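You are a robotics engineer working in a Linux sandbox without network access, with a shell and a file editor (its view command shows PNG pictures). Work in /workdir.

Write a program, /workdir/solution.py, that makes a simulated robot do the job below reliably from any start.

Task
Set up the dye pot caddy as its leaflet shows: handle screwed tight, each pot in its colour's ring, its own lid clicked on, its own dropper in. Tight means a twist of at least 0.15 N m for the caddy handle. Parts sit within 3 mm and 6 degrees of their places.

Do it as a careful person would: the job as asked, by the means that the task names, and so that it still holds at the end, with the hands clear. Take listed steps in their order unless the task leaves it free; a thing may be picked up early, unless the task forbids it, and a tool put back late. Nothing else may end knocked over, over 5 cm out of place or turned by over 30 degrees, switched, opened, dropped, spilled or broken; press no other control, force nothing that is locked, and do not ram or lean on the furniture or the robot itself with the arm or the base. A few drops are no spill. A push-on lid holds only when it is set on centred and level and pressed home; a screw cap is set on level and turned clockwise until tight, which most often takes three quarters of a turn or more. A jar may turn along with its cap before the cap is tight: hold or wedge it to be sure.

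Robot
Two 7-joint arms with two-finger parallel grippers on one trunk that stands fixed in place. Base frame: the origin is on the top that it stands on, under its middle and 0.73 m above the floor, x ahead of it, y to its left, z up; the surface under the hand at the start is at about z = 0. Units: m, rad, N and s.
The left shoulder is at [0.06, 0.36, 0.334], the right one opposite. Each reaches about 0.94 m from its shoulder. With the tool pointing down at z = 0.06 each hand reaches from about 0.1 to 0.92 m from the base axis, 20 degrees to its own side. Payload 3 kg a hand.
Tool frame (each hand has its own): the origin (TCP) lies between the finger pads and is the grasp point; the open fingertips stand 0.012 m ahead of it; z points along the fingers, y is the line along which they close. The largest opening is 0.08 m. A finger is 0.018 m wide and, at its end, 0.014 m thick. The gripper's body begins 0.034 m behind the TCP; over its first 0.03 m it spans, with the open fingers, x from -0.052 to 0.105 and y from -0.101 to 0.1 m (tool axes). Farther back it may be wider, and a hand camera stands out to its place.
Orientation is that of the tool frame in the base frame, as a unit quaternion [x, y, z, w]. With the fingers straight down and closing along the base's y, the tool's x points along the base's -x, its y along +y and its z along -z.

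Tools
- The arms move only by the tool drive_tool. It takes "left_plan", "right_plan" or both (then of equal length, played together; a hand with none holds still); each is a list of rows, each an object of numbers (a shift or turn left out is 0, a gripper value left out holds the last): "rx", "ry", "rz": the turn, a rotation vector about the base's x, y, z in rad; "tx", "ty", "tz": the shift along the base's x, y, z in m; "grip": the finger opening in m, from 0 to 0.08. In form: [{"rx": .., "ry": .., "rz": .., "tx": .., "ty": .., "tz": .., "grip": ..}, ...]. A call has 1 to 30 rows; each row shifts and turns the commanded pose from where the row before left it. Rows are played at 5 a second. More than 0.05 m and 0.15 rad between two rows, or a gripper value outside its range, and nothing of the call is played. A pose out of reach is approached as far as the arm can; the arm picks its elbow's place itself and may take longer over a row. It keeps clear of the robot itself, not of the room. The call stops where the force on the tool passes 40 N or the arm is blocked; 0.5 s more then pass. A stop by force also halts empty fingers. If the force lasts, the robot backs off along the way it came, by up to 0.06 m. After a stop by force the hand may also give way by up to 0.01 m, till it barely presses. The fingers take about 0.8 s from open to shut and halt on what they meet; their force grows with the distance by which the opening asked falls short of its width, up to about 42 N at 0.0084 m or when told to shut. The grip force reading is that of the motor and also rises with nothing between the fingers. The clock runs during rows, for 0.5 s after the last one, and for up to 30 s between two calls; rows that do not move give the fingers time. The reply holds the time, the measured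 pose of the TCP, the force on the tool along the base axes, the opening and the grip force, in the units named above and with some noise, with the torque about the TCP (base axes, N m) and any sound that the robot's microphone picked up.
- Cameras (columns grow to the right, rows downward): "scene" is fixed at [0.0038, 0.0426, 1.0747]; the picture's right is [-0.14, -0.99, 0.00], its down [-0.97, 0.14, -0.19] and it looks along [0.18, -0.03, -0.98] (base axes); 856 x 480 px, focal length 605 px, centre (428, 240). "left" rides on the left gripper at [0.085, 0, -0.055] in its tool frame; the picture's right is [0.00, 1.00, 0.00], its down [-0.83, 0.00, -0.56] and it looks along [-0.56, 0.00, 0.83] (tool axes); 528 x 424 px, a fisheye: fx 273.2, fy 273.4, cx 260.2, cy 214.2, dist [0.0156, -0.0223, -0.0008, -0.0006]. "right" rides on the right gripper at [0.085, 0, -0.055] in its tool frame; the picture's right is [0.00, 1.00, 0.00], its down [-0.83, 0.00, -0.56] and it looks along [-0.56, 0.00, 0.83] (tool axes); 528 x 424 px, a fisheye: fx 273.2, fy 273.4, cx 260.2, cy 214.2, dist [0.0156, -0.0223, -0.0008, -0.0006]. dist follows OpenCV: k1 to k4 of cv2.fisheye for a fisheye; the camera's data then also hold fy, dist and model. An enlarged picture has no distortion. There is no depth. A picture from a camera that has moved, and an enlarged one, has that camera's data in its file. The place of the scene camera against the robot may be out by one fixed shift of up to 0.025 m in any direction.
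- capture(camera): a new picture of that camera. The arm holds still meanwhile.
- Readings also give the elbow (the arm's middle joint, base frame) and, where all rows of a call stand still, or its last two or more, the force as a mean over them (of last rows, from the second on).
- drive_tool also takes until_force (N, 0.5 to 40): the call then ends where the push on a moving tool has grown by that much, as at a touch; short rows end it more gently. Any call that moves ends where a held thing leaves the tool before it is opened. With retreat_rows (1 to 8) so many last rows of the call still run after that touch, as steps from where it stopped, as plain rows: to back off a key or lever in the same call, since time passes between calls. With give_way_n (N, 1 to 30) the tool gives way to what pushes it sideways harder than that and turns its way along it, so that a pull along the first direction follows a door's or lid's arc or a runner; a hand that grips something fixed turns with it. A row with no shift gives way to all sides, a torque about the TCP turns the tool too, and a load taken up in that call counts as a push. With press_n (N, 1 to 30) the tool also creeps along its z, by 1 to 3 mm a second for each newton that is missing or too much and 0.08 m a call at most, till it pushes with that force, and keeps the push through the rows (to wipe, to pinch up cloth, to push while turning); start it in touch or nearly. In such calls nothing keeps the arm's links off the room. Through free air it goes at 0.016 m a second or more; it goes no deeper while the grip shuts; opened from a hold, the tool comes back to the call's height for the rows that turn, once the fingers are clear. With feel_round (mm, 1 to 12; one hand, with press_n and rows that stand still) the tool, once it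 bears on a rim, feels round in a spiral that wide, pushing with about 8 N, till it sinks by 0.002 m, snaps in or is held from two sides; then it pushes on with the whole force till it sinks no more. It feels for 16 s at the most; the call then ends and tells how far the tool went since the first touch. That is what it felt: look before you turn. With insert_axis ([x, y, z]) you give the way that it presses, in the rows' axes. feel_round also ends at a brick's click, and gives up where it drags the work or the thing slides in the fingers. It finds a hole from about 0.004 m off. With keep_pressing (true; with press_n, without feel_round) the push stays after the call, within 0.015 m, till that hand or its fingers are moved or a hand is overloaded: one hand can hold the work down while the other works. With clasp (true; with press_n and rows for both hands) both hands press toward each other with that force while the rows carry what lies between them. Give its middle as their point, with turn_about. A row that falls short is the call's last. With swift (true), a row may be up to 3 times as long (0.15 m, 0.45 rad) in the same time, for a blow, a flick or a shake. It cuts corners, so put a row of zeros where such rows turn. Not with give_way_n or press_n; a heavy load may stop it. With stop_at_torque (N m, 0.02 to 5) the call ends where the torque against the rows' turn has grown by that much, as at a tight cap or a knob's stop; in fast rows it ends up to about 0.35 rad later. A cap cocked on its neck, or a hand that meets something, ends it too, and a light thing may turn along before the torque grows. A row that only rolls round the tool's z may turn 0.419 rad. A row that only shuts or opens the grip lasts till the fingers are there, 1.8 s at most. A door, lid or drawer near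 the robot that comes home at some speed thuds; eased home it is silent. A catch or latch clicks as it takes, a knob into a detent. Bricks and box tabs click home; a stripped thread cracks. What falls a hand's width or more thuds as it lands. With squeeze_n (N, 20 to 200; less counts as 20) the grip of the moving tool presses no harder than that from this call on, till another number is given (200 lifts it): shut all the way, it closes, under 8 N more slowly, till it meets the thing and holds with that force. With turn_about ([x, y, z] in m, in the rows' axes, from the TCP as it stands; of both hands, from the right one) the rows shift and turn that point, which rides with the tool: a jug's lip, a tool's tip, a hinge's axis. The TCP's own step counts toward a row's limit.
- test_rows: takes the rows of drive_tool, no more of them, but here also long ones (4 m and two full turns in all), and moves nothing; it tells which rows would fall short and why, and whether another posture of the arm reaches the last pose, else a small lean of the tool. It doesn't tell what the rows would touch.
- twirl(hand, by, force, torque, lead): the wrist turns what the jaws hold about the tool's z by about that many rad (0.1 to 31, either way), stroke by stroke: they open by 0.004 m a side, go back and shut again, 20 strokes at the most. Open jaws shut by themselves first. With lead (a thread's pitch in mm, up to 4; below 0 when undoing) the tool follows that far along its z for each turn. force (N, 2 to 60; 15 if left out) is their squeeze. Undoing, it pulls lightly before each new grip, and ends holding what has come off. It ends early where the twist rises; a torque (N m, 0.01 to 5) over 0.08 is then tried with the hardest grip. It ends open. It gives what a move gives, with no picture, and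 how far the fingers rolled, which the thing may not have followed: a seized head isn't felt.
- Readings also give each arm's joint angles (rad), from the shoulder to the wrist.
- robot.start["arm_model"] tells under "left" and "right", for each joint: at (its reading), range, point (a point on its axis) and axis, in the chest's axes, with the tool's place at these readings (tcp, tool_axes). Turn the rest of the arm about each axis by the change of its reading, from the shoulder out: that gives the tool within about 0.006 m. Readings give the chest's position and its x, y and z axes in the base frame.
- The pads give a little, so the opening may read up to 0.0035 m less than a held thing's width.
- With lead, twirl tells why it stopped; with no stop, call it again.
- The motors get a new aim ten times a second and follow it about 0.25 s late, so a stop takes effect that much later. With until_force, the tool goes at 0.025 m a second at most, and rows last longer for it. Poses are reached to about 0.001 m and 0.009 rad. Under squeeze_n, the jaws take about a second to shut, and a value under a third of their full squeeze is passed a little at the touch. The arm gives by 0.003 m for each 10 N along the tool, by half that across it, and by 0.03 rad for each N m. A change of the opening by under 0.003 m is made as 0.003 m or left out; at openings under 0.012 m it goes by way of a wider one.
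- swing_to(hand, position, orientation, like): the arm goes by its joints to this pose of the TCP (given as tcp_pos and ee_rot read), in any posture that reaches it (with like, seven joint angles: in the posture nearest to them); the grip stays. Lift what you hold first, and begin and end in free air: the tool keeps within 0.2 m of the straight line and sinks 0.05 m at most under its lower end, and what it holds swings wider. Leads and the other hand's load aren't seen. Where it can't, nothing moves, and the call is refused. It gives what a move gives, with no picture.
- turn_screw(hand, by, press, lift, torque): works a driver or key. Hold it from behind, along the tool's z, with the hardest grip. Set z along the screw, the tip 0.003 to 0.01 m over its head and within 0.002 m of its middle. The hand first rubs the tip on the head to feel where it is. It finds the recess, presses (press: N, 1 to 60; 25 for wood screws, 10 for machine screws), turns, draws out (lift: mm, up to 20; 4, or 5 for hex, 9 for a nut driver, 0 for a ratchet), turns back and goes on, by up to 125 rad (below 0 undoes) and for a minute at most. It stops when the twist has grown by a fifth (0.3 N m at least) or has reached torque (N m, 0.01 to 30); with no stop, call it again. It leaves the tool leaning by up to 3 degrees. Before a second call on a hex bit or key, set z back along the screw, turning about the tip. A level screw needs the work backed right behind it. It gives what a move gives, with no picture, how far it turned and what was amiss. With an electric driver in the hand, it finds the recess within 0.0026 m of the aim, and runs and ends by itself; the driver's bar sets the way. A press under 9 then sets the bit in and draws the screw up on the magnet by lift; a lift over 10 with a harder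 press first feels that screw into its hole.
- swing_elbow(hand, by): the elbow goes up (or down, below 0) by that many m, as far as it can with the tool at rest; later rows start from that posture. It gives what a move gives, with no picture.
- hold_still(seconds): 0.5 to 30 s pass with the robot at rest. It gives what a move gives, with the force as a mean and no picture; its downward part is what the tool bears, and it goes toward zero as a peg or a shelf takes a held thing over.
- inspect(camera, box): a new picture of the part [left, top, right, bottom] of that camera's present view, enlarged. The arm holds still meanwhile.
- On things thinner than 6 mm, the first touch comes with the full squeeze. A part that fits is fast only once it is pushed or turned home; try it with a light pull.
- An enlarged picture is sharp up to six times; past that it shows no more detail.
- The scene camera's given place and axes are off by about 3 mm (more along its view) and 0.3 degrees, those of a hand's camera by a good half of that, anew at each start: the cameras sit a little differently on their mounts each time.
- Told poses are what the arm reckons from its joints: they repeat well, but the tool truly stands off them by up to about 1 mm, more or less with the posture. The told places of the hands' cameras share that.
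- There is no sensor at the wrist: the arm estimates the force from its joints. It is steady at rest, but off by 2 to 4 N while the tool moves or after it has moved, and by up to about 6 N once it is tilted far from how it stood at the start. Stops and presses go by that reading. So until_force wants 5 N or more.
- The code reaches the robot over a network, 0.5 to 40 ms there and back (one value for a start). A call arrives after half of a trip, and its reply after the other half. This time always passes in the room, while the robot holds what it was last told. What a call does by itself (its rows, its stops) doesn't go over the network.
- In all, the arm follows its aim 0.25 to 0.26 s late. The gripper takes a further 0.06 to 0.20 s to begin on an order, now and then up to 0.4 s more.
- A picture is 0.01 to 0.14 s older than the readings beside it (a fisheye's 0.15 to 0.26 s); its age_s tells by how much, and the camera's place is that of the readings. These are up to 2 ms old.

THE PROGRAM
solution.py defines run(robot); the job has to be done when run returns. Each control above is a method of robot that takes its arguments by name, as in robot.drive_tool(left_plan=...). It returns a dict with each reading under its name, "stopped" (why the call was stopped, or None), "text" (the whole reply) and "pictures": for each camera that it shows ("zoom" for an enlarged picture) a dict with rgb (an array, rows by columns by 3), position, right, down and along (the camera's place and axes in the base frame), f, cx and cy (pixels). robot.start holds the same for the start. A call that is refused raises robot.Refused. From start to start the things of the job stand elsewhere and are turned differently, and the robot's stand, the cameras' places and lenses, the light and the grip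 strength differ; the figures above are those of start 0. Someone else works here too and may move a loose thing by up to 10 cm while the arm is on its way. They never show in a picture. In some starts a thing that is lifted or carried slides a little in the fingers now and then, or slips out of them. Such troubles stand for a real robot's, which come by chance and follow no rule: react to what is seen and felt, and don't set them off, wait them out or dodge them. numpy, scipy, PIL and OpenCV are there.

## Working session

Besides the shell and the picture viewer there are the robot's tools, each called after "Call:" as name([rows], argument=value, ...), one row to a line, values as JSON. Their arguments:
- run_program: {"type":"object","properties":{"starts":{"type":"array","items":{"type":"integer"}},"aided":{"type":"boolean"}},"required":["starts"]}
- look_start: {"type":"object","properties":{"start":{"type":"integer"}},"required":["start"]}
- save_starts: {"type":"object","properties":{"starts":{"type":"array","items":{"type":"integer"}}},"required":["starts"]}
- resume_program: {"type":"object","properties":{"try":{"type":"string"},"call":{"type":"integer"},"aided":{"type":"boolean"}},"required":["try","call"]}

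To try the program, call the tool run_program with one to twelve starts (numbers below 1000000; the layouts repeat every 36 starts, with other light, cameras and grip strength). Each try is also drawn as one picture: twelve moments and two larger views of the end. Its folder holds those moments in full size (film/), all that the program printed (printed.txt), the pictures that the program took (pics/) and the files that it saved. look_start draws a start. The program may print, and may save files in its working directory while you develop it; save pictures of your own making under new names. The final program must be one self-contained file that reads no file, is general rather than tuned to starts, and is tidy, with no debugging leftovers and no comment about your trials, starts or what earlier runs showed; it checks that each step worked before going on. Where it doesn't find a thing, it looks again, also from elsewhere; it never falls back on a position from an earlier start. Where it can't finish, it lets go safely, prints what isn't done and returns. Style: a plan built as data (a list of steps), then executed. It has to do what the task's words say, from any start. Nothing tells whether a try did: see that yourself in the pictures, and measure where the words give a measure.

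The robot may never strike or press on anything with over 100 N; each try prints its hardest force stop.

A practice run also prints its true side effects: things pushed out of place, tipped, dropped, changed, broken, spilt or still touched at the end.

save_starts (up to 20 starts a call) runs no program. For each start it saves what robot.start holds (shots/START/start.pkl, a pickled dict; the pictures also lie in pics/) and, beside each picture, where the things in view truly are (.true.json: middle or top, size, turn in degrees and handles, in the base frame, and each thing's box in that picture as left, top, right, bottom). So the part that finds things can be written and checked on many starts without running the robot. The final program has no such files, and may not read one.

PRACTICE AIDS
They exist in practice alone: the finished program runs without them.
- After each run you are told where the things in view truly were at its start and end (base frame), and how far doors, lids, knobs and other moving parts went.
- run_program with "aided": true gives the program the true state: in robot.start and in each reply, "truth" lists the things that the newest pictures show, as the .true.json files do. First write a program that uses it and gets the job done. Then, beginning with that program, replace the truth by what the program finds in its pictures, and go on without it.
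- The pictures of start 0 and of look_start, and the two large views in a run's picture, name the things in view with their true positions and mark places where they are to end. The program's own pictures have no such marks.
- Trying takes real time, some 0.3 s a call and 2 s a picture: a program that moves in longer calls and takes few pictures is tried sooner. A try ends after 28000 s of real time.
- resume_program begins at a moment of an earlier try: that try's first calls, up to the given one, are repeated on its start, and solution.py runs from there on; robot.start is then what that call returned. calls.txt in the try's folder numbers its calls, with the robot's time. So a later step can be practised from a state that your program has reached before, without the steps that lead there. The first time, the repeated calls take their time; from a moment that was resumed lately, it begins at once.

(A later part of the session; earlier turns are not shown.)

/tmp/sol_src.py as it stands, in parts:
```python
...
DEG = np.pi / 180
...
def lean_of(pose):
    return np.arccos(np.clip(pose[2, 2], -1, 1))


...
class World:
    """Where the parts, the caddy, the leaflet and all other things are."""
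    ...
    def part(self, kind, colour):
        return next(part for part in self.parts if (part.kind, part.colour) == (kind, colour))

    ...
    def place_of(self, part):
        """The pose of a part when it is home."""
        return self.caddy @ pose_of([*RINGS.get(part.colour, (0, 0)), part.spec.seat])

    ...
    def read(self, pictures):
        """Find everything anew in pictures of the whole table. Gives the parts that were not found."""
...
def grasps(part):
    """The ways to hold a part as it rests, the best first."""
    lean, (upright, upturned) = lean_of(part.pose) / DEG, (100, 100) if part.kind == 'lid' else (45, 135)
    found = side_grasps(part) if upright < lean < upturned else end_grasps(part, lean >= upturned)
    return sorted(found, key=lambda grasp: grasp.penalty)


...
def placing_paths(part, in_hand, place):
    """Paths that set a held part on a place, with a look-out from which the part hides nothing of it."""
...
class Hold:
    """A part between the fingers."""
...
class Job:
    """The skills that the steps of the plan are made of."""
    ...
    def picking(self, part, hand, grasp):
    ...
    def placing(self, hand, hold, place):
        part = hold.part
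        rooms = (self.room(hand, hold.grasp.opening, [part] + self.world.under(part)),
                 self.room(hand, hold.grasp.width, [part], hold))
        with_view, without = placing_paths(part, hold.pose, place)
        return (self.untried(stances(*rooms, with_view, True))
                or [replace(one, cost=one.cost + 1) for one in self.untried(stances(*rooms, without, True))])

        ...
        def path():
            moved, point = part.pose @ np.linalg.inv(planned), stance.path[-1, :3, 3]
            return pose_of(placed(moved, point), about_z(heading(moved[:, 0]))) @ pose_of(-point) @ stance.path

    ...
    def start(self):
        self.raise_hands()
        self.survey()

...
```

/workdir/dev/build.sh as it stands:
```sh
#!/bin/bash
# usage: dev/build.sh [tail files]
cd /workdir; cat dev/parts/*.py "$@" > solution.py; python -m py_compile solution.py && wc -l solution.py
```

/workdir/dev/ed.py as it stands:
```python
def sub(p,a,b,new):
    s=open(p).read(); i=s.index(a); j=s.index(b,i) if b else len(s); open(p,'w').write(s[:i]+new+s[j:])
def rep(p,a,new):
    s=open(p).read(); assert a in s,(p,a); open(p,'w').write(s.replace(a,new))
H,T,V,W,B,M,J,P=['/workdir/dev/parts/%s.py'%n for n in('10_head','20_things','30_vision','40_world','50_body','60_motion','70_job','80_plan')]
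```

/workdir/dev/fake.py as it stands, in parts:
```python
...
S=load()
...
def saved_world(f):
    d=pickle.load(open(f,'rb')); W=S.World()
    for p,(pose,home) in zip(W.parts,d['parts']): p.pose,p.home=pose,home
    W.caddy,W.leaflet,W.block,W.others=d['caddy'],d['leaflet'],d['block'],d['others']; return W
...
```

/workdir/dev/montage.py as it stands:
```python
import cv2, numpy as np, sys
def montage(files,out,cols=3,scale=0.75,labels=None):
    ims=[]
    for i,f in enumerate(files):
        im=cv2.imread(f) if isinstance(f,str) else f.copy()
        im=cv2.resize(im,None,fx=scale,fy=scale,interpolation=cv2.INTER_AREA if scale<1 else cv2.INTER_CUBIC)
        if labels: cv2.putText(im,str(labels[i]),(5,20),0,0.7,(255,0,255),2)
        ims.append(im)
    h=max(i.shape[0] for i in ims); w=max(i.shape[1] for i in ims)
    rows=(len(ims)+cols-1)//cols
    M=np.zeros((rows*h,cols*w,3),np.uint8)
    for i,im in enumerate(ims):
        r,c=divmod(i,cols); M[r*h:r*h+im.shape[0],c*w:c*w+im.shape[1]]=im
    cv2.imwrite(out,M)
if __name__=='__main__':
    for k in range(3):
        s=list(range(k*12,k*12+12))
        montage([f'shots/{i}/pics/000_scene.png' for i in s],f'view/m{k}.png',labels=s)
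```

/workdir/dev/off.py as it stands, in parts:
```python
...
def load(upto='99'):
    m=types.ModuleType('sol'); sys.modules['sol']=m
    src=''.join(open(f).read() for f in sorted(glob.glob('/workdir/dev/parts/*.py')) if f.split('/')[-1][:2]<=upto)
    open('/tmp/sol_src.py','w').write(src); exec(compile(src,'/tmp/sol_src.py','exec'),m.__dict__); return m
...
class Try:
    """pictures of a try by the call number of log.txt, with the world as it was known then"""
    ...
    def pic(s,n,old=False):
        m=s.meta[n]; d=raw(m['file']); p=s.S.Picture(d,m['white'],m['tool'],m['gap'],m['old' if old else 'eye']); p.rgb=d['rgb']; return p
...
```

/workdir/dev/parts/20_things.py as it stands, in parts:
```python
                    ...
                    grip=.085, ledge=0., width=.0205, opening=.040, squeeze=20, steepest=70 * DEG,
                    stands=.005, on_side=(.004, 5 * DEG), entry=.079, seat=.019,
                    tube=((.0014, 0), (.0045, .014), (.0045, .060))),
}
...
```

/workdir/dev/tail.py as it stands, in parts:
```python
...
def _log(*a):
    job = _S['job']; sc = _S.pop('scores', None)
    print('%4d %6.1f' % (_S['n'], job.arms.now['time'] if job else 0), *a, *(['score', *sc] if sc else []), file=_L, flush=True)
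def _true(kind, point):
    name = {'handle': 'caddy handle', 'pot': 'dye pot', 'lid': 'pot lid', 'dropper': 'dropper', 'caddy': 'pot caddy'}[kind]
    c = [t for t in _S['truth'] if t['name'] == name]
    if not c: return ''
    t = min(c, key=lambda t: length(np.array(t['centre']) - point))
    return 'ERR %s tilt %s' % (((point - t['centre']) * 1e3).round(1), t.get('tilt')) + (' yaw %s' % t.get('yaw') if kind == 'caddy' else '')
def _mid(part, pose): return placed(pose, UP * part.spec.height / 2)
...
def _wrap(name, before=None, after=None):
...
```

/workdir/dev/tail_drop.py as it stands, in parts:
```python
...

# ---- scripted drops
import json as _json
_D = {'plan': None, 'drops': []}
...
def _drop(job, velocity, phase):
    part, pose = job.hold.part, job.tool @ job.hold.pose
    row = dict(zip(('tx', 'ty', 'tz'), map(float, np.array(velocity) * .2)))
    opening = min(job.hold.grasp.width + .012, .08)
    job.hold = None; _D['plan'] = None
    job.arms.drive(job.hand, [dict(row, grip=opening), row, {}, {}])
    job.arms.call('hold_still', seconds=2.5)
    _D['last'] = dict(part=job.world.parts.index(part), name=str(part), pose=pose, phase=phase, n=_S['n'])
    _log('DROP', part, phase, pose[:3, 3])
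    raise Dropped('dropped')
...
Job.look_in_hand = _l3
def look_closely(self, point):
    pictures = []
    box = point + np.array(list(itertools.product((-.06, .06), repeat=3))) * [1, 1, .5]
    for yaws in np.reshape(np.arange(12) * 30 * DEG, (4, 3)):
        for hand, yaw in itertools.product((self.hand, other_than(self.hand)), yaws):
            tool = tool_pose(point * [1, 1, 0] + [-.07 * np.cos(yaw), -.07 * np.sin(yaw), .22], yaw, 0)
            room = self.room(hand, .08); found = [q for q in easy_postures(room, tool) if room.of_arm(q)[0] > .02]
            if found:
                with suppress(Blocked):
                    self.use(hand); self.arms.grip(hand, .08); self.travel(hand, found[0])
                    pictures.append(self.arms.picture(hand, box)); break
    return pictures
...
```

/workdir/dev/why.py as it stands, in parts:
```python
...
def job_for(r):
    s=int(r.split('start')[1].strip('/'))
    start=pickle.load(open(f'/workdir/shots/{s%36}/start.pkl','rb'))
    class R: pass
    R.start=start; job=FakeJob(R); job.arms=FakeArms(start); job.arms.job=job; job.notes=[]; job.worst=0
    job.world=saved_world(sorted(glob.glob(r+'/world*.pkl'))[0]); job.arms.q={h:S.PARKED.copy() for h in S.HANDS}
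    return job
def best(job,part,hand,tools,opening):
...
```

```bash
cd /workdir; python - <<'E'
import sys; sys.path.insert(0,'dev')
from ed import *
rep(T,"entry=.079, seat=.019,\n","entry=.079, seat=.019, lying_grips=(.074,),\n")
s=open('dev/tail.py').read()
if '_trace' not in s:
    s+='''_trace = World.trace
def _tr(self, pictures, close, part, point):
    w, pose = _trace(self, pictures, close, part, point); _S.pop('scores', None)
    _log('trace', part, point.round(3), len(close), 'w %.2f lean %.0f' % (w, lean_of(pose) / DEG), _mid(part, pose).round(3), _true(part.kind, _mid(part, pose)), ' '.join('%d/%d' % (a * 100, b * 100) for a, b in getattr(self, 'debug', [])))
    return w, pose
World.trace = _tr
_wrap('hunt', None, lambda s, r, p, *a: '%s %s' % (p, 'HOME' if p.home else 'LOST' if p.pose is None else 'astray' if p.astray else 'as read'))
'''
    open('dev/tail.py','w').write(s)
d=open('dev/tail_drop.py').read()
d=d[d.index('# ---- scripted drops'):d.index('def look_closely')]
d=d.replace("    job.hold = None; _D['plan'] = None\n","    job.hold = None; _D['plan'] = None; part.astray = True\n")
d+='''
_take = Job.take
def _tk(self, part, options):
    rnd = _D.setdefault('rnd', np.random.default_rng(int(self.arms.robot.start['pictures']['scene']['rgb'].astype(int).sum())))
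    n = _D.setdefault(part, 0)
    want = (n < 3 and rnd.random() < (.4 if part.astray else .75)) if part.kind == 'handle' else n < 1 and rnd.random() < {'pot': .35, 'lid': .35, 'dropper': .3}[part.kind]
    _D['plan'] = (rnd.choice(['lift', 'swing', 'lower'], p=[.15, .6, .25]), rnd.random()) if want else None
    _D[part] += want
    return _take(self, part, options)
Job.take = _tk
'''
open('dev/drop2.py','w').write(d)
E
dev/build.sh dev/tail.py dev/drop2.py; cat > dev/dsum.sh <<'E'
#!/bin/bash
for r in "$@"; do echo "== $r $(tail -1 $r/log.txt)"
grep -E ' DROP | trace |hunt .*(HOME|LOST|as read)|seat False|TROUBLE|Traceback|Error|take False|put_down .*(lean [5-9]|back)' $r/log.txt | grep -v 'TROUBLE dropped' | sed -E 's/ +/ /g; s/height //; s/^ ?([0-9]+) [0-9.]+ /\1 /; s/ score.*//; s/( -?[0-9]+\/-?[0-9]+)+$//; s/trace ([a-z]+ )+\[[^]]*\]/tr/; s/DROP (.*) \[.* ([0-9.]+) ?\]/\nDROP \1 \2/; s/0\.([0-9]{3})/.\1/g' | cut -c1-${W:-110} | tr '\n' '|' | sed 's/|DROP/\nDROP/g'; echo; done
E
chmod +x dev/dsum.sh
```

```text
2058 solution.py
```

Call:
run_program(starts=[0,1,4,9], aided=true)

```text
start 0: the program ran to its end; ended at 2051 s after 1188 calls; force stops 0; side effects: none; picture: runs/031_start0/film.png
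truly, at the start (base frame, m): pot caddy middle [0.341, -0.159, 0.019], turned 172.0 degrees; dye pot middle [0.242, -0.342, 0.029], turned 66.0 degrees; dropper middle [0.354, 0.223, 0.058], turned -108.0 degrees; dye pot middle [0.174, 0.129, 0.029], turned -117.0 degrees; dropper middle [0.382, 0.314, 0.058], turned -108.0 degrees; dye pot middle [0.158, -0.164, 0.029], turned 115.0 degrees; dropper middle [0.339, 0.177, 0.058], turned -108.0 degrees; dye pot middle [0.328, 0.069, 0.029], turned -75.0 degrees; dropper middle [0.368, 0.271, 0.058], turned -108.0 degrees; caddy handle middle [0.387, -0.393, 0.02], turned 63.0 degrees; pot lid middle [0.133, 0.24, 0.011], turned -135.0 degrees; pot lid middle [0.204, 0.041, 0.011], turned -83.0 degrees; pot lid middle [0.236, 0.373, 0.011], turned -150.0 degrees; pot lid middle [0.111, 0.024, 0.011], turned 32.0 degrees; dye pot caddy leaflet middle [0.576, -0.103, 0.133], turned -90.0 degrees; dropper block middle [0.36, 0.246, 0.02], turned -108.0 degrees
truly, at the end (base frame, m): pot caddy middle [0.342, -0.159, 0.019], turned 173.0 degrees; dye pot middle [0.439, 0.256, 0.024], turned 6.0 degrees; dropper middle [0.351, 0.224, 0.058], turned -108.0 degrees; dye pot middle [0.282, -0.208, 0.037], turned -139.0 degrees; dropper middle [0.38, 0.314, 0.058], turned -109.0 degrees; dye pot middle [0.404, -0.112, 0.037], turned 138.0 degrees; dropper middle [0.335, 0.179, 0.058], turned -108.0 degrees; dye pot middle [0.294, -0.098, 0.037], turned 38.0 degrees; dropper middle [0.369, 0.271, 0.058], turned -109.0 degrees; caddy handle middle [0.342, -0.159, 0.091], turned 159.0 degrees; pot lid middle [0.133, 0.24, 0.011], turned -135.0 degrees; pot lid middle [0.204, 0.041, 0.011], turned -83.0 degrees; pot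 lid middle [0.236, 0.373, 0.011], turned -150.0 degrees; pot lid middle [0.111, 0.024, 0.011], turned 32.0 degrees
stand the handle on its stud: dropped
stand the handle on its stud: dropped
stand the handle on its stud: dropped
stand the handle on its stud: the handle slipped out of the fingers
stand the handle on its stud: the handle slipped out of the fingers
set the red pot in its ring: the red pot is not where it was
set the red pot in its ring: dropped
set the blue pot in its ring: dropped
set the red pot in its ring: the red pot cannot be taken so that it fits its place
set the red pot in its ring: the red pot cannot be taken so that it fits its place
set the red pot in its ring: the red pot cannot be taken so that it fits its place
set the red pot in its ring: the red pot cannot be taken so that it fits its place
set the red pot in its ring: the red pot cannot be taken so that it fits its place
set the red pot in its ring: the red pot cannot be taken so that it fits its place
set the red pot in its ring: the red pot cannot be taken so that it fits its place
NOT DONE: set the red pot in its ring
NOT DONE: click the red lid on
NOT DONE: click the yellow lid on
NOT DONE: click the green lid on
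NOT DONE: click the blue lid on
NOT DONE: put the red dropper in
NOT DONE: put the yellow dropper in
NOT DONE: put the green dropper in
NOT DONE: put the blue dropper in

start 1: the program ran to its end; ended at 1979 s after 1270 calls; force stops 0; side effects: none; picture: runs/031_start1/film.png
truly, at the start (base frame, m): pot caddy middle [0.283, 0.049, 0.019], turned 170.0 degrees; dye pot middle [0.435, -0.142, 0.029], turned 155.0 degrees; dropper middle [0.478, 0.171, 0.058], turned -89.0 degrees; dye pot middle [0.302, 0.287, 0.029], turned -133.0 degrees; dropper middle [0.475, 0.266, 0.058], turned -89.0 degrees; dye pot middle [0.342, -0.177, 0.029], turned -157.0 degrees; dropper middle [0.479, 0.123, 0.058], turned -89.0 degrees; dye pot middle [0.447, -0.012, 0.029], turned -106.0 degrees; dropper middle [0.476, 0.221, 0.058], turned -89.0 degrees; caddy handle middle [0.463, -0.306, 0.02], turned 85.0 degrees; pot lid middle [0.19, 0.243, 0.011], turned -55.0 degrees; pot lid middle [0.266, -0.32, 0.011], turned -76.0 degrees; pot lid middle [0.469, 0.385, 0.011], turned -103.0 degrees; pot lid middle [0.571, -0.31, 0.011], turned -165.0 degrees; dye pot caddy leaflet middle [0.624, -0.01, 0.133], turned -90.0 degrees; dropper block middle [0.476, 0.195, 0.02], turned -89.0 degrees
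truly, at the end (base frame, m): 
stand the handle on its stud: dropped
stand the handle on its stud: dropped
set the red pot in its ring: dropped
set the yellow pot in its ring: dropped
set the green pot in its ring: dropped
click the yellow lid on: dropped
click the yellow lid on: the yellow lid is not where it was
click the blue lid on: dropped
click the yellow lid on: the fingers did not close on the yellow lid
click the yellow lid on: the fingers met something on the way to the yellow lid
click the yellow lid on: the fingers met something on the way to the yellow lid
click the yellow lid on: the fingers met something on the way to the yellow lid
click the yellow lid on: the fingers did not close on the yellow lid
click the yellow lid on: the fingers did not close on the yellow lid
click the yellow lid on: the fingers met something on the way to the yellow lid
NOT DONE: click the yellow lid on
NOT DONE: put the red dropper in
NOT DONE: put the yellow dropper in
NOT DONE: put the green dropper in
NOT DONE: put the blue dropper in

start 4: the program ran to its end; ended at 1178 s after 643 calls; force stops 0; side effects: none; picture: runs/031_start4/film.png
truly, at the start (base frame, m): pot caddy middle [0.204, -0.062, 0.019], turned 102.0 degrees; dye pot middle [0.403, -0.151, 0.029], turned 174.0 degrees; dropper middle [0.426, 0.099, 0.058], turned -94.0 degrees; dye pot middle [0.323, 0.295, 0.029], turned 143.0 degrees; dropper middle [0.431, 0.194, 0.058], turned -94.0 degrees; dye pot middle [0.458, -0.447, 0.029], turned -124.0 degrees; dropper middle [0.422, 0.051, 0.058], turned -94.0 degrees; dye pot middle [0.556, 0.178, 0.029], turned -83.0 degrees; dropper middle [0.428, 0.149, 0.058], turned -94.0 degrees; caddy handle middle [0.325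, -0.345, 0.02], turned 77.0 degrees; pot lid middle [0.41, -0.071, 0.011], turned -93.0 degrees; pot lid middle [0.433, -0.295, 0.011], turned 156.0 degrees; pot lid middle [0.35, -0.518, 0.011], turned 145.0 degrees; dye pot caddy leaflet middle [0.617, -0.13, 0.133], turned -88.0 degrees; dropper block middle [0.426, 0.123, 0.02], turned -94.0 degrees
truly, at the end (base frame, m): pot caddy middle [0.204, -0.062, 0.019], turned 104.0 degrees; dropper middle [0.426, 0.099, 0.058], turned -94.0 degrees; dye pot middle [0.323, 0.295, 0.029], turned 143.0 degrees; dropper middle [0.431, 0.194, 0.058], turned -94.0 degrees; dye pot middle [0.27, -0.102, 0.037], turned -111.0 degrees; dropper middle [0.422, 0.051, 0.058], turned -94.0 degrees; dye pot middle [0.244, 0.004, 0.037], turned -129.0 degrees; dropper middle [0.428, 0.149, 0.058], turned -94.0 degrees; caddy handle middle [0.204, -0.062, 0.091], turned 8.0 degrees; pot lid middle [0.41, -0.071, 0.011], turned -93.0 degrees; pot lid middle [0.433, -0.295, 0.011], turned 156.0 degrees; pot lid middle [0.381, -0.192, 0.011], turned -122.0 degrees; pot lid middle [0.35, -0.518, 0.011], turned 145.0 degrees
stand the handle on its stud: dropped
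set the yellow pot in its ring: the yellow pot cannot be taken so that it fits its place
set the yellow pot in its ring: the yellow pot cannot be taken so that it fits its place
set the yellow pot in its ring: the yellow pot cannot be taken so that it fits its place
set the yellow pot in its ring: the yellow pot cannot be taken so that it fits its place
set the yellow pot in its ring: the yellow pot cannot be taken so that it fits its place
set the yellow pot in its ring: the yellow pot cannot be taken so that it fits its place
set the yellow pot in its ring: the yellow pot cannot be taken so that it fits its place
set the yellow pot in its ring: the yellow pot cannot be taken so that it fits its place
set the yellow pot in its ring: the yellow pot cannot be taken so that it fits its place
NOT DONE: set the yellow pot in its ring
NOT DONE: click the red lid on
NOT DONE: click the yellow lid on
NOT DONE: click the green lid on
NOT DONE: click the blue lid on
NOT DONE: put the red dropper in
NOT DONE: put the yellow dropper in
NOT DONE: put the green dropper in
NOT DONE: put the blue dropper in

start 9: the program ran to its end; ended at 2609 s after 1651 calls; force stops 0; side effects: none; picture: runs/031_start9/film.png
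truly, at the start (base frame, m): pot caddy middle [0.385, 0.132, 0.019], turned -178.0 degrees; dye pot middle [0.305, -0.049, 0.029], turned -14.0 degrees; dropper middle [0.468, 0.33, 0.058], turned -96.0 degrees; dye pot middle [0.146, 0.157, 0.029], turned -177.0 degrees; dropper middle [0.476, 0.424, 0.058], turned -96.0 degrees; dye pot middle [0.358, -0.198, 0.029], turned -180.0 degrees; dropper middle [0.464, 0.282, 0.058], turned -96.0 degrees; dye pot middle [0.219, 0.265, 0.029], turned -61.0 degrees; dropper middle [0.472, 0.379, 0.058], turned -96.0 degrees; caddy handle middle [0.44, -0.057, 0.02], turned 100.0 degrees; pot lid middle [0.137, 0.057, 0.011], turned 105.0 degrees; pot lid middle [0.355, 0.465, 0.011], turned -112.0 degrees; pot lid middle [0.143, -0.085, 0.011], turned -78.0 degrees; dye pot caddy leaflet middle [0.625, 0.171, 0.133], turned -90.0 degrees; dropper block middle [0.469, 0.354, 0.02], turned -96.0 degrees; white two-by-three brick middle [0.353, 0.751, 0.012], turned 88.0 degrees
truly, at the end (base frame, m): pot caddy middle [0.385, 0.131, 0.019], turned -176.0 degrees; dye pot middle [0.444, 0.08, 0.037], turned -98.0 degrees; dropper middle [0.444, 0.079, 0.072], turned -54.0 degrees; dye pot middle [0.334, 0.074, 0.037], turned 144.0 degrees; dropper middle [0.565, 0.443, 0.011], turned 117.0 degrees; dye pot middle [0.436, 0.189, 0.037], turned -124.0 degrees; dropper middle [0.436, 0.189, 0.072], turned -121.0 degrees; dye pot middle [0.327, 0.182, 0.037], turned -146.0 degrees; dropper middle [0.469, 0.26, 0.045], turned 160.0 degrees; caddy handle middle [0.385, 0.131, 0.091], turned -130.0 degrees; pot lid middle [0.444, 0.08, 0.068], turned 27.0 degrees; pot lid middle [0.334, 0.074, 0.068], turned -146.0 degrees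; pot lid middle [0.436, 0.189, 0.068], turned -150.0 degrees; pot lid middle [0.327, 0.182, 0.068], turned 33.0 degrees
stand the handle on its stud: dropped
set the blue pot in its ring: something has been moved
click the green lid on: dropped
put the yellow dropper in: the yellow dropper slipped out of the fingers
put the yellow dropper in: dropped
put the blue dropper in: dropped
put the blue dropper in: the blue dropper cannot be taken so that it fits its place
put the yellow dropper in: the yellow dropper cannot be taken so that it fits its place
put the yellow dropper in: the yellow dropper cannot be taken so that it fits its place
put the blue dropper in: the blue dropper cannot be taken so that it fits its place
put the blue dropper in: the blue dropper cannot be taken so that it fits its place
put the yellow dropper in: the yellow dropper cannot be taken so that it fits its place
put the yellow dropper in: the yellow dropper cannot be taken so that it fits its place
put the blue dropper in: the blue dropper cannot be taken so that it fits its place
put the blue dropper in: the blue dropper cannot be taken so that it fits its place
put the yellow dropper in: the yellow dropper cannot be taken so that it fits its place
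put the yellow dropper in: the yellow dropper cannot be taken so that it fits its place
put the blue dropper in: the blue dropper cannot be taken so that it fits its place
put the blue dropper in: the blue dropper cannot be taken so that it fits its place
put the yellow dropper in: the yellow dropper cannot be taken so that it fits its place
NOT DONE: put the yellow dropper in
NOT DONE: put the blue dropper in
```

```bash
cd /workdir; W=100 dev/dsum.sh runs/031_start{0,4} | sed 's/cannot be taken so that it fits its place/NOWAY/g' | cut -c1-900; ls -d runs/*_start4 runs/*_start{40,76,112,148,184,220,256}* 2>/dev/null; grep -m1 'survey w' runs/031_start4/log.txt;  grep 'survey w' runs/031_start4/log.txt | tail -1
```

```text
== runs/031_start0 1188 2050.8 END cpu 495
42 
DROP handle lift .0762|79 tr 4 w 1.92 lean 92 [ .388 -.396 .019] ERR [ 0.8 -0.7 -1.3] tilt 92|93 
DROP handle swing .2591|154 tr 4 w 1.68 lean 92 [.449 .241 .019] ERR [ 1.1 -0.8 -0.7] tilt 92|172 
DROP handle lower .0371|239 tr 4 w 1.65 lean 92 [ .332 -.455 0.02 ] ERR [ 1.7 -0.4 -0. ] tilt 92|251 put_down [ .313 -.3826 .022 ] lean 92|253 travel TROUBLE the handle slipped out of the fingers|320 tr 4 w 0.17 lean 92 [ 0.24 -.429 0.02 ] ERR [ 1.8 -0.3 1. ] tilt 92|326 tr 2 w 1.29 lean 92 [ 0.24 -.429 0.02 ] ERR [ 1.8 -0.3 1. ] tilt 92|363 put_down [ .313 -.3827 .022 ] lean 92|397 glide TROUBLE the handle slipped out of the fingers|460 tr 4 w 1.47 lean 92 [ .374 -.509 0.02 ] ERR [ 0.9 -0.1 0.3] tilt 92|468 put_down [ .313 -.3827 .022 ] lean 92|592 look_at TROUBLE the red pot is not where it was|637 
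DROP red pot swing .1264|673 tr 4 w 1.93 lean 86 [.439 .256 .025] ERR [-0.3 -0.2 1.3] tilt 87|744 
DROP blue pot lower .0692|807 tr 4 w 1.92 lean 86 [.439 .256 .026] ERR [-0.1 -0.3 1.7] tilt 87|811 travel TROUBLE the arm does not take the posture asked for|819 tr 4 w 0.74 lean 0 [ .295 -.099 .037] ERR [ 1. -0.7 0.3] tilt 0|827 tr 4 w 0.78 lean 0 [ .295 -.099 .037] ERR [ 1. -0.7 0.3] tilt 0|827 hunt blue pot HOME cpu 7.7|827 fit_part TROUBLE the red pot NOWAY|887 tr 4 w 1.86 lean 86 [.439 .256 .025] ERR [-0. -0.4 1.5] tilt 87|887 fit_part TROUBLE the red pot NOWAY|947 tr 4 w 1.87 lean 86 [.439 .256 .026] ERR [-0.1 -0.4 1.6] tilt 87|947 fit_part TROUBLE the red pot NOWAY|1007 tr 4 w 1.91 lean 86 [.439 .256 .025] ERR [-0. -0.4 1.4] tilt 87|1007 fit_part TROUBLE the red pot NOWAY|1067 tr 4 w 1.94 lean 86 [.439 .256 .026] ERR [-0.1 -0.5 1.6] tilt 87|1067 fit_part TROUBLE the red pot NOWAY|1127 tr 4 w 1.91 lean 86 [.439 .256 .026] ERR [-0.1 -0.4 1.7] tilt 87|1127 fit_part TROUBLE the red po
== runs/031_start4  642 1177.7 END cpu 1231
71 
DROP handle swing .091|107 tr 3 w 1.73 lean 0 [ .247 -.204 .065] ERR [-0.6 0.3 -1.7] tilt 0|225 fit_part TROUBLE the yellow pot NOWAY|253 fit_part TROUBLE the yellow pot NOWAY|327 fit_part TROUBLE the yellow pot NOWAY|381 fit_part TROUBLE the yellow pot NOWAY|433 fit_part TROUBLE the yellow pot NOWAY|485 fit_part TROUBLE the yellow pot NOWAY|537 fit_part TROUBLE the yellow pot NOWAY|589 fit_part TROUBLE the yellow pot NOWAY|641 fit_part TROUBLE the yellow pot NOWAY|
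runs/021_start4
runs/024_start112
runs/026_start184
runs/029_start4
runs/031_start4
  31   39.2 survey wH:[ 0.324 -0.344]L rP:[ 0.402 -0.15 ] yP:[0.322 0.296] gP:[ 0.458 -0.447] bP:[0.555 0.179] rL:[ 0.409 -0.07 ] yL:[ 0.432 -0.293] gL:[0.215 0.188] bL:[ 0.349 -0.517] rD:[0.426 0.1  ] yD:[0.431 0.194] gD:[0.422 0.051] bD:[0.429 0.151] caddy [ 0.203  -0.0606] 102.1 cpu 12.5
 641 1144.5 survey wH:H rP:H yP:[0.323 0.296] gP:H bP:H rL:[ 0.409 -0.071] yL:[ 0.433 -0.294] gL:[ 0.38  -0.192] bL:[ 0.349 -0.517] rD:[0.426 0.099] yD:[0.431 0.193] gD:[0.422 0.051] bD:[0.428 0.15 ] caddy [ 0.2026 -0.0617] 103.8 cpu 18.5
```

```bash
cd /workdir; W=100 dev/dsum.sh runs/031_start{1,9} | sed 's/cannot be taken so that it fits its place/NOWAY/g' | cut -c1-1300
```

```text
== runs/031_start1 1269 1978.9 END cpu 399
52 
DROP handle lower .0376|91 tr 4 w 1.96 lean 0 [ 0.47 -.344 .068] ERR [ 0.1 -0.5 0.9] tilt 0|102 
DROP handle swing .0953|163 tr 4 w 1.81 lean 92 [ .525 -.422 0.02 ] ERR [ 0.5 0.5 -0. ] tilt 92|267 
DROP red pot swing .1298|330 tr 4 w 1.45 lean 1 [ .357 -.038 .054] ERR [-0.8 -0.8 1. ] tilt 0|366 
DROP yellow pot swing .1242|406 tr 4 w 1.89 lean 87 [.264 .215 .027] ERR [-0.4 0.3 2.7] tilt 87|470 
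DROP green pot swing .1333|534 tr 4 w 0.99 lean 0 [.375 0.04 .059] ERR [-0.5 -0.1 5.9] tilt 0|539 travel TROUBLE the arm does not take the posture asked for|545 travel TROUBLE the arm does not take the posture asked for|549 travel TROUBLE the arm does not take the posture asked for|555 tr 4 w 1.32 lean 2 [.374 0.04 .055] ERR [-0.9 -0.1 1.9] tilt 0|599 seat False 12.4 mm, off [0.3 1.3] |661 
DROP yellow lid swing .1546|697 tr 3 w 2.50 lean 179 [ .247 -.175 .013] ERR [ 0.2 -0.7 1.7] tilt 180|705 put_down [ 0.4 -.1819 .0289] lean 90|723 look_at TROUBLE the yellow lid is not where it was|799 
DROP blue lid lower .0963|864 tr 4 w 1.33 lean 0 [.237 .112 .069] ERR [-0.4 -1.2 0.1] tilt 0|895 take TROUBLE the fingers did not close on the yellow lid|957 take TROUBLE the fingers met something on the way to the yellow lid|1018 take TROUBLE the fingers met something on the way to the yellow lid|1079 take TROUBLE the fingers met something on the way to the yellow lid|1141 take TROUBLE the fingers did not close on the yellow lid|1204 take TROUBLE the fingers did not close on the yellow lid|1266 take TROUBLE the fingers met something on the way to the yellow lid|
== runs/031_start9 1651 2608.9 END cpu 522
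45 
DROP handle swing .1236|107 tr 4 w 1.19 lean 80 [.326 .023 .034] ERR [-0.7 -0.6 -0.4] tilt 80|283 check_surroundings TROUBLE something has been moved|419 
DROP green lid lower .0965|483 tr 4 w 1.45 lean 0 [.436 0.19 .068] ERR [-0.8 0.2 -1. ] tilt 0|570 glide TROUBLE the yellow dropper slipped out of the fingers|608 tr 4 w 1.71 lean 9 [.473 .424 .058] ERR [-0.1 0.7 0.2] tilt 8|619 
DROP yellow dropper swing .178|654 tr 3 w 1.88 lean 92 [.565 .444 .012] ERR [-0.1 1.2 0.7] tilt 90|694 
DROP blue dropper swing .1018|752 tr 2 w 1.86 lean 90 [.565 .443 .011] ERR [ 0.3 0.4 -0.2] tilt 90|760 travel TROUBLE the arm does not take the posture asked for|764 tr 4 w 1.38 lean 98 [0.47 0.26 .043] ERR [ 1.2 0.3 -1.8] tilt 105|764 fit_part TROUBLE the blue dropper NOWAY|820 tr 2 w 1.95 lean 85 [.565 .444 .009] ERR [-0.1 1.3 -2.1] tilt 90|828 travel TROUBLE the arm does not take the posture asked for|832 tr 4 w 1.54 lean 104 [.469 0.26 .044] ERR [ 0.4 0.2 -0.8] tilt 105|832 fit_part TROUBLE the yellow dropper NOWAY|890 tr 3 w 1.97 lean 85 [.565 .444 .009] ERR [-0.1 1. -2.1] tilt 90|898 travel TROUBLE the arm does not take the posture asked for|902 tr 4 w 1.50 lean 104 [0.47 .261 .045] ERR [0.6 0.9 0. ] tilt 105|902 fit_part TROUBLE the yellow dropper NOWAY|958 tr 2 w 1.88 lean 92 [.565 .444 .011] ERR [0.2 0.7 0.2] tilt 90|966 travel TROUBLE the arm does not take the posture asked for|970 tr 4 w 1.44 lean 104 [.469 .261 .044] ERR [ 0.1 0.5 -0.9] tilt 105|970 fit_part TROUBLE the blue dropper NOWAY|1026 tr 2 w 1.99 lean 85 [.565 .444 .009] ERR [-0. 1.1 -2.1] tilt 90|1034 travel TROUBLE the arm does not take the posture asked for|1038 tr 4 w 1.54 lean 103 [.469 .261 .044] ERR [ 0.3 0.6 -0.7] tilt 105|1038 fit_part TROUBLE the blue dropper NOWAY|1094 tr 2 w 1.90 lean 85 [.565 .44
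```

```bash
cd /workdir; sed -n '/fit_part ========== yellow pot/,/fit_part done/p' runs/026_start184/log.txt | grep -E 'take|TROUBLE|SHORT|put_down|REFUSED' | cut -c1-190; sed -n '/fit_part ========== yellow pot/,/TROUBLE/p' runs/031_start4/log.txt | grep -E 'take|TROUBLE|SHORT|put_down|REFUSED' | head -20 | cut -c1-190; cat > /tmp/x.py <<'E'
import sys; sys.path.insert(0,'/workdir/dev')
from why import *
np.set_printoptions(precision=3,suppress=True)
job=job_for('runs/031_start4'); W=job.world=saved_world(sorted(glob.glob('runs/031_start4/world*.pkl'))[-1]); part=W.part('pot','yellow'); place=W.place_of(part); print(place[:3,3])
for g in S.grasps(part):
    hold=S.Hold(part,g,np.linalg.inv(g.tools[0])@part.pose,[])
    for hand in S.HANDS:
        tools=S.placing_paths(part,hold.pose,place)[1][:,-1]
        hc,o=best(job,part,hand,tools,g.opening); T=g.tools[0]
        if o and o[0][0]>-.003: print(hand[0],'tilt %.0f'%(np.degrees(np.arctan2(T[2,0],-T[2,2]))),'handmax %.3f'%hc,'n ik',len(o),'best arm %.3f hand %.3f yaw %.0f'%o[0][:3],'placings',len(job.placing(hand,hold,place)),'picks',len(job.picking(part,hand,g)))
E
python /tmp/x.py
```

```text
 148  245.8 take yellow pot 141 options
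 154  268.4 take_stance right yaw -255 tilt 0 roll 0 cost 2.88 q [ 1.09  0.73  0.12  1.54 -0.1   0.88 -0.59] 
 163  277.8 take True 
 163  277.8 take_stance NONE of 0 
 163  277.8 fit_part TROUBLE the arm cannot bring the yellow pot to its place
 163  277.8 put_down [0.3236 0.2953 0.0011]
 165  290.7 take_stance right yaw -255 tilt 0 roll 0 cost 0.21 q [ 1.08  0.63  0.14  1.52 -0.1   1.   -0.6 ] 
 200  332.4 take green pot 1651 options
 205  353.6 take_stance right yaw 8 tilt 10 roll 0 cost 1.53 q [ 0.01  0.1  -0.2   2.54 -0.06  0.67 -0.27] 
 213  363.2 take True 
 215  365.2 take_stance right yaw 14 tilt 10 roll -0 cost 0.77 q [ 0.67 -0.33  0.17  2.78  0.2   0.83  0.44] 
 251  406.3 take yellow pot 141 options
 253  418.0 take_stance right yaw -248 tilt 0 roll 0 cost 2.54 q [ 1.08  0.73  0.14  1.53 -0.12  0.88 -0.71] 
 262  427.6 take True 
 264  430.6 take_stance right yaw -173 tilt 0 roll -0 cost 2.30 q [ 1.11 -0.39  0.26  2.87  0.16  0.65 -2.02] 
 201  332.5 take green lid 654 options
 207  376.0 take_stance right yaw -240 tilt 0 roll 0 cost 0.68 q [ 1.11  0.42  0.18  2.15 -0.14  0.58 -0.7 ] 
 216  385.3 take True 
 216  385.3 put_down [ 0.3    -0.2533  0.    ] lean 0
 216  385.3 take_stance NONE of 0 
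 216  385.3 take_stance NONE of 0 
 216  385.3 take_stance NONE of 0 
 218  389.6 take_stance right yaw 53 tilt -0 roll 0 cost 0.25 q [ 0.44 -0.33  0.04  2.83  0.04  0.64 -0.47] 
 225  397.5 fit_part TROUBLE the yellow pot cannot be taken so that it fits its place
 253  456.8 fit_part TROUBLE the yellow pot cannot be taken so that it fits its place
 327  583.1 fit_part TROUBLE the yellow pot cannot be taken so that it fits its place
 381  678.7 fit_part TROUBLE the yellow pot cannot be taken so that it fits its place
 433  772.0 fit_part TROUBLE the yellow pot cannot be taken so that it fits its place
 485  866.5 fit_part TROUBLE the yellow pot cannot be taken so that it fits its place
 537  958.6 fit_part TROUBLE the yellow pot cannot be taken so that it fits its place
 589 1052.6 fit_part TROUBLE the yellow pot cannot be taken so that it fits its place
 641 1144.5 fit_part TROUBLE the yellow pot cannot be taken so that it fits its place
[ 0.136 -0.021  0.007]
l tilt 0 handmax 0.003 n ik 37 best arm 0.003 hand 0.003 yaw -166 placings 0 picks 0
r tilt 0 handmax 0.003 n ik 37 best arm 0.003 hand 0.003 yaw -166 placings 0 picks 141
l tilt 45 handmax -0.003 n ik 5 best arm -0.003 hand -0.003 yaw 59 placings 0 picks 116
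r tilt 45 handmax -0.003 n ik 6 best arm -0.003 hand -0.003 yaw 59 placings 0 picks 55
l tilt 50 handmax -0.002 n ik 6 best arm -0.002 hand -0.002 yaw 59 placings 0 picks 92
r tilt 50 handmax -0.002 n ik 7 best arm -0.002 hand -0.002 yaw 59 placings 0 picks 16
```

```bash
cd /workdir; awk '$1>=239 && $1<=254 || $1>=352 && $1<=398' runs/031_start0/log.txt | grep -vE 'inspect|capture|test_rows|survey' | sed -E 's/ +/ /g' | cut -c1-210 | grep -vE 'swing [lr] dq' | head -48; grep -c . runs/031_start0/log.txt
```

```text
 239 420.2 trace handle [ 0.332 -0.455 0.02 ] 4 w 1.65 lean 92 [ 0.332 -0.455 0.02 ] ERR [ 1.7 -0.4 -0. ] tilt 92 74/69 66/36 75/80 67/42 74/75 0/0
 239 420.2 hunt handle astray cpu 4.4
 239 420.2 fit_part ========== handle
 239 420.2 take handle 20 options
 243 437.9 drive r [0 0 0 0 0 0] -> p [ 0.2078 -0.8698 0.497 ] F [ 1. 3. -1.] gap 0.0344 
 245 440.3 take_stance right yaw 55 tilt 25 roll 0 cost 3.89 q [ 0.07 -0.04 -0.14 2.84 -0.62 0.68 -0.47] 
 246 441.8 drive r [-0.0085 -0.0124 -0.0323 0.0008 -0.0011 -0.004 ] -> p [ 0.3514 -0.4261 0.067 ] F [-0. 1. 0.] gap 0.0344 
 247 445.1 drive r [-0.0101 -0.0153 -0.0402 -0.0018 0.0007 -0.0003] {'until_force': 9} -> p [ 0.3426 -0.4422 0.0264] F [ 1. -0. -1.] gap 0.0344 
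 248 446.4 drive r [-0.0013 0.0008 0.0004 -0.0018 0.0007 -0.0003] -> p [ 0.341 -0.4411 0.0266] F [ 2. -1. -1.] gap 0.0344 
 249 447.7 drive r [0 0 0 0 0 0] {'squeeze_n': 200} -> p [ 0.341 -0.4411 0.0265] F [ 0. 0. -1.] gap 0.0217 
 250 449.4 drive r [ 0.0195 0.0275 0.0728 0.0084 -0.001 -0.0004] -> p [ 0.3602 -0.4131 0.0999] F [ 0. -0. -1.] gap 0.0217 
 251 449.4 look_in_hand by [0. 0. 0.] swing 0.0 lean 92.2 ERR [ 0.4 -0. 0.2] tilt 93 score 0.84 0.84 0.80 0.60 0.50 0.18 0.11 0.82
 251 449.4 take True 
 251 449.4 put_down [ 0.313 -0.3826 0.022 ] lean 92
 251 449.4 take_stance NONE of 0 
 251 449.4 take_stance NONE of 0 
 253 453.9 travel TROUBLE the handle slipped out of the fingers
 253 453.9 recover !!!!!!
 254 455.2 drive r [0 0 0 0 0 0] -> p [ 0.3746 -0.4057 0.1822] F [ 0. 1. -0.] gap 0.034 
 352 632.8 drive l [ 0.0006 -0.0003 0.0799 0. 0. 0. ] -> p [0.5005 0.2172 0.1251] F [-0. -1. -1.] gap 0.0736 
 352 632.8 take handle 6 options
 353 638.2 drive l [0 0 0 0 0 0] -> p [0.5006 0.2171 0.125 ] F [-0. -1. -1.] gap 0.0497 
 356 645.6 take_stance left yaw 83 tilt 12 roll 15 cost 4.11 q [ 0.65 1.12 0.84 1.34 -0.53 0.9 -3.37] 
 359 648.1 drive l [-0.0106 -0.0064 -0.0339 0.0005 -0.0019 -0.0025] -> p [ 0.2592 -0.3683 0.0663] F [ 1. -0. 0.] gap 0.0497 
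 360 651.4 drive l [-0.0119 -0.0082 -0.0419 0.0005 -0.0019 -0.0025] {'until_force': 9} -> p [ 0.2471 -0.377 0.0252] F [ 0. -0. 0.] gap 0.0497 
 361 653.0 drive l [0 0 0 0 0 0] {'squeeze_n': 200} -> p [ 0.2471 -0.377 0.0251] F [ 0. -0. 0.] gap 0.0342 
 362 654.7 drive l [0.0223 0.0148 0.0749 0.0004 0.0031 0.0057] -> p [ 0.2689 -0.3621 0.1001] F [-0. -1. -2.] gap 0.0342 
 363 654.7 look_in_hand by [0. 0. 0.] swing 0.0 lean 91.9 ERR [ 0.8 -0.4 0.9] tilt 92 score 0.64 0.60 0.24 0.19 0.07 0.07 0.04 0.61 0.62 0.58 0.38 0.52 0.13 0.23 0.25 0.14 0.22 0.29 0.13 0.23 0.21 0.06 0.25 0.1
 363 654.7 take True 
 363 654.7 put_down [ 0.313 -0.3827 0.022 ] lean 92
 363 654.7 take_stance NONE of 0 
 366 663.3 take_stance left yaw 45 tilt 12 roll -0 cost 0.61 q [1.02 0.92 0.05 1.03 0.17 1.14 1.76] 
 369 664.4 look_in_hand by [0. 0. 0.] swing 0.0 lean 92.1 ERR [ 1.1 -0.4 1.7] tilt 92 score 0.62 0.54 0.46 0.31 0.28 0.19 0.11 0.59 0.56 0.57 0.36 0.44 0.16 0.22 0.35 0.51 0.12 0.43 0.09 0.24 0.21 0.44 0.07 0.3
 370 665.9 drive l [-0.006 -0.0064 0.0001 0.0008 -0.0009 -0.0027] -> p [ 0.4171 -0.3461 0.1956] F [ 0. 0. -0.] gap 0.0342 
 371 668.2 drive l [ 0.0002 0.0007 -0.1595 0.0008 -0.0009 -0.0027] -> p [ 0.4175 -0.3449 0.0358] F [-1. -1. 0.] gap 0.0342 
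 372 669.8 drive l [-0.0002 -0.0005 -0.0167 -0.0001 0.0006 0.009 ] {'until_force': 7} -> p [ 0.418 -0.3461 0.0257] F [-1. -2. 2.] gap 0.0342 STOP: stopped in row 5 (left hand): the force on the tool changed by 
 373 670.9 drive l [0 0 0 0 0 0] -> p [ 0.4179 -0.3461 0.0256] F [-1. -2. 1.] gap 0.0482 
 374 672.6 drive l [0.0001 0. 0.0801 0. 0. 0. ] -> p [ 0.4175 -0.3454 0.1055] F [-1. -1. 0.] gap 0.0482 
 374 672.6 take handle 57 options
 378 683.8 drive r [0 0 0 0 0 0] -> p [ 0.2079 -0.8693 0.4966] F [ 2. 3. -0.] gap 0.0341 
 381 689.4 take_stance right yaw -134 tilt -25 roll 15 cost 1.70 q [ 0.29 0.02 -0.13 2.79 -0.75 0.7 -3.05] 
 384 690.4 look_at handle moved 1.1 ERR [ 0.4 -0.1 -0.2] tilt 92 score 0.83 0.49
 385 692.0 drive r [-0.0061 -0.0166 -0.0311 0.0019 0.003 -0.0126] -> p [ 0.3726 -0.3728 0.0615] F [0. 2. 2.] gap 0.0341 
 386 695.1 drive r [-0.0059 -0.0199 -0.0387 -0.0006 -0.0052 -0.0058] {'until_force': 9} -> p [ 0.3673 -0.3922 0.0228] F [1. 2. 2.] gap 0.0341 
 387 695.1 look_at handle moved 0.7 ERR [0.6 0.4 0.2] tilt 92 score 0.89
 388 696.4 drive r [0 0 0 0 0 0] {'squeeze_n': 200} -> p [ 0.3673 -0.3922 0.0228] F [1. 2. 2.] gap 0.0218 
 389 698.1 drive r [ 0.0102 0.0367 0.07 -0.0002 0.0035 0.0032] -> p [ 0.3771 -0.3558 0.0926] F [1. 1. 0.] gap 0.0218 
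 390 698.1 look_in_hand by [0. 0. 0.] swing 0.0 lean 92.0 ERR [ 0.6 -0.3 1.1] tilt 92 score 0.89 0.87 0.49 0.08 0.07 0.06 0.03 0.60
1184
```

```bash
cd /workdir; awk '$1>=697 && $1<=724 || $1>=884 && $1<=896' runs/031_start1/log.txt | grep -vE 'capture|test_rows|survey|swing [lr] dq' | sed -E 's/ +/ /g' | cut -c1-200; python - <<'E'
import sys; sys.path.insert(0,'dev')
from off import *
S=load(); t=Try(S,'031_start1'); ns=[n for n in sorted(t.meta) if 697<=n<=724 or 884<=n<=896]; ns=[n for n in ns if t.meta[n]['by']!='check_surroundings']
montage([cv2.resize(t.pic(n).rgb[...,::-1],(320,320)) for n in ns],'/tmp/m.png',cols=4,scale=1,labels=ns)
E
```

```text
 697 1104.4 inspect r {'box': [178, 117, 338, 276]} 
 697 1104.4 trace yellow lid [ 0.246 -0.179 0.013] 3 w 2.50 lean 179 [ 0.247 -0.175 0.013] ERR [ 0.2 -0.7 1.7] tilt 180 85/58 91/71 90/74 97/152 74/29 0/0
 697 1104.4 hunt yellow lid astray cpu 4.2
 697 1104.4 fit_part ========== yellow lid
 697 1104.4 take yellow lid 95 options
 698 1124.9 drive r [0 0 0 0 0 0] -> p [ 0.2466 -0.1087 0.2197] F [ 1. -1. 2.] gap 0.0706 
 700 1127.5 take_stance right yaw -142 tilt -30 roll -1 cost 3.51 q [ 0.45 0.11 0.28 2.67 0.02 0.89 -3.09] 
 701 1129.0 drive r [-0.0147 -0.0113 -0.0309 0.0005 0.0027 0.0021] -> p [ 0.2645 -0.162 0.057 ] F [ 0. -0. 3.] gap 0.0706 
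 702 1132.1 drive r [-0.0172 -0.0128 -0.0383 -0.0007 0.0043 0.0002] {'until_force': 9} -> p [ 0.2475 -0.1751 0.0189] F [2. 1. 3.] gap 0.0706 
 703 1133.8 drive r [0 0 0 0 0 0] {'squeeze_n': 30} -> p [ 0.2476 -0.1751 0.0188] F [2. 1. 3.] gap 0.0571 
 704 1135.5 drive r [ 0.0318 0.0243 0.0692 -0.0021 -0.0049 -0.0007] -> p [ 0.2793 -0.1506 0.0877] F [ 1. -2. 3.] gap 0.0571 
 705 1135.5 inspect r {'box': [162, 194, 353, 384]} 
 705 1135.5 look_in_hand by [0. 0. 0.] swing 0.0 lean 179.3 ERR [-0.7 -0.5 1.5] tilt 180 score 0.85 0.83 0.81 0.25 0.14 0.06 0.07 0.18
 705 1135.5 take True 
 705 1135.5 put_down [ 0.4 -0.1819 0.0289] lean 90
 705 1135.5 REFUSED swing_to was refused: it found no way there; nothing moved
 708 1142.5 take_stance right yaw -90 tilt 60 roll -7 cost 1.42 q [-0.19 -0.12 0.31 2.74 1.35 1.13 0.72] 
 711 1143.5 inspect r {'box': [162, 210, 353, 401]} 
 711 1143.5 look_in_hand by [0. 0. 0.] swing 0.0 lean 90.0 ERR [ 0.3 -1.4 0.1] tilt 90 score 0.92 0.85 0.58 0.34 0.32 0.36 0.36 0.90
 712 1146.0 drive r [-0.0003 -0.0005 -0.1552 -0.0009 0. 0.0006] -> p [ 0.3994 -0.1773 0.0395] F [ 1. -1. 3.] gap 0.0571 
 713 1147.5 drive r [ 0.0006 0.0002 -0.0166 0.0001 0. -0.003 ] {'until_force': 7} -> p [ 0.4011 -0.1773 0.0283] F [ 0. -2. 4.] gap 0.0571 STOP: stopped in row 5 (right hand): the force on the tool cha
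 714 1148.7 drive r [0 0 0 0 0 0] -> p [ 0.4004 -0.1779 0.0287] F [ 1. -1. 3.] gap 0.07 
 715 1150.2 drive r [ 0.0046 -0.0469 0.027 0. 0. 0. ] -> p [ 0.405 -0.2244 0.0553] F [ 1. -0. 3.] gap 0.07 
 715 1150.2 take yellow lid 4 options
 716 1154.0 drive r [0 0 0 0 0 0] -> p [ 0.405 -0.2244 0.0552] F [ 1. -0. 2.] gap 0.0401 
 720 1159.2 take_stance right yaw 90 tilt 55 roll 15 cost 4.32 q [ 0.89 0.64 -0.05 1.93 -0.42 1.48 -0.61] 
 723 1160.3 inspect r {'box': [197, 107, 318, 229]} 
 723 1160.3 look_at TROUBLE the yellow lid is not where it was score 0.09 0.29
 723 1160.3 recover !!!!!!
 724 1161.7 drive r [0 0 0 0 0 0] -> p [ 0.412 -0.0877 0.0732] F [1. 0. 3.] gap 0.0801 
 884 1400.3 drive r [0 0 0 0 0 0] -> p [0.237 0.1143 0.1646] F [ 1. -0. 1.] gap 0.0398 
 887 1403.8 take_stance right yaw -172 tilt -10 roll 0 cost 0.92 q [ 0.34 0.12 0.17 2.56 0.08 0.63 -2.83] 
 890 1404.8 inspect r {'box': [199, 118, 320, 239]} 
 890 1404.8 look_at yellow lid moved 2.4 ERR [-2. -1. 8.4] tilt 180 score 0.77
 891 1407.2 drive r [-0.0078 -0.0017 -0.0353 -0.0014 -0.0002 0.0004] -> p [ 0.4133 -0.1508 0.0788] F [0. 1. 3.] gap 0.0398 
 892 1408.5 drive r [-0.0007 0.0008 -0.0001 -0.0014 -0.0002 0.0004] -> p [ 0.4126 -0.1496 0.0785] F [1. 1. 2.] gap 0.0398 
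 893 1411.6 drive r [-0.0076 -0.0014 -0.0432 -0.0014 -0.0002 0.0004] {'until_force': 9} -> p [ 0.405 -0.1511 0.0358] F [ 1. -0. 4.] gap 0.0398 
 894 1411.6 inspect r {'box': [170, 181, 343, 354]} 
 894 1411.6 look_at yellow lid moved 0.5 ERR [-2.5 -0.8 8.5] tilt 180 score 0.92
 895 1413.0 drive r [0 0 0 0 0 0] {'squeeze_n': 30} -> p [ 0.405 -0.1511 0.0358] F [ 1. -0. 3.] gap 0.0 
 895 1413.0 take TROUBLE the fingers did not close on the yellow lid
 895 1413.0 recover !!!!!!
 896 1414.3 drive r [0 0 0 0 0 0] -> p [ 0.405 -0.1511 0.0357] F [ 1. -0. 3.] gap 0.0399 
```

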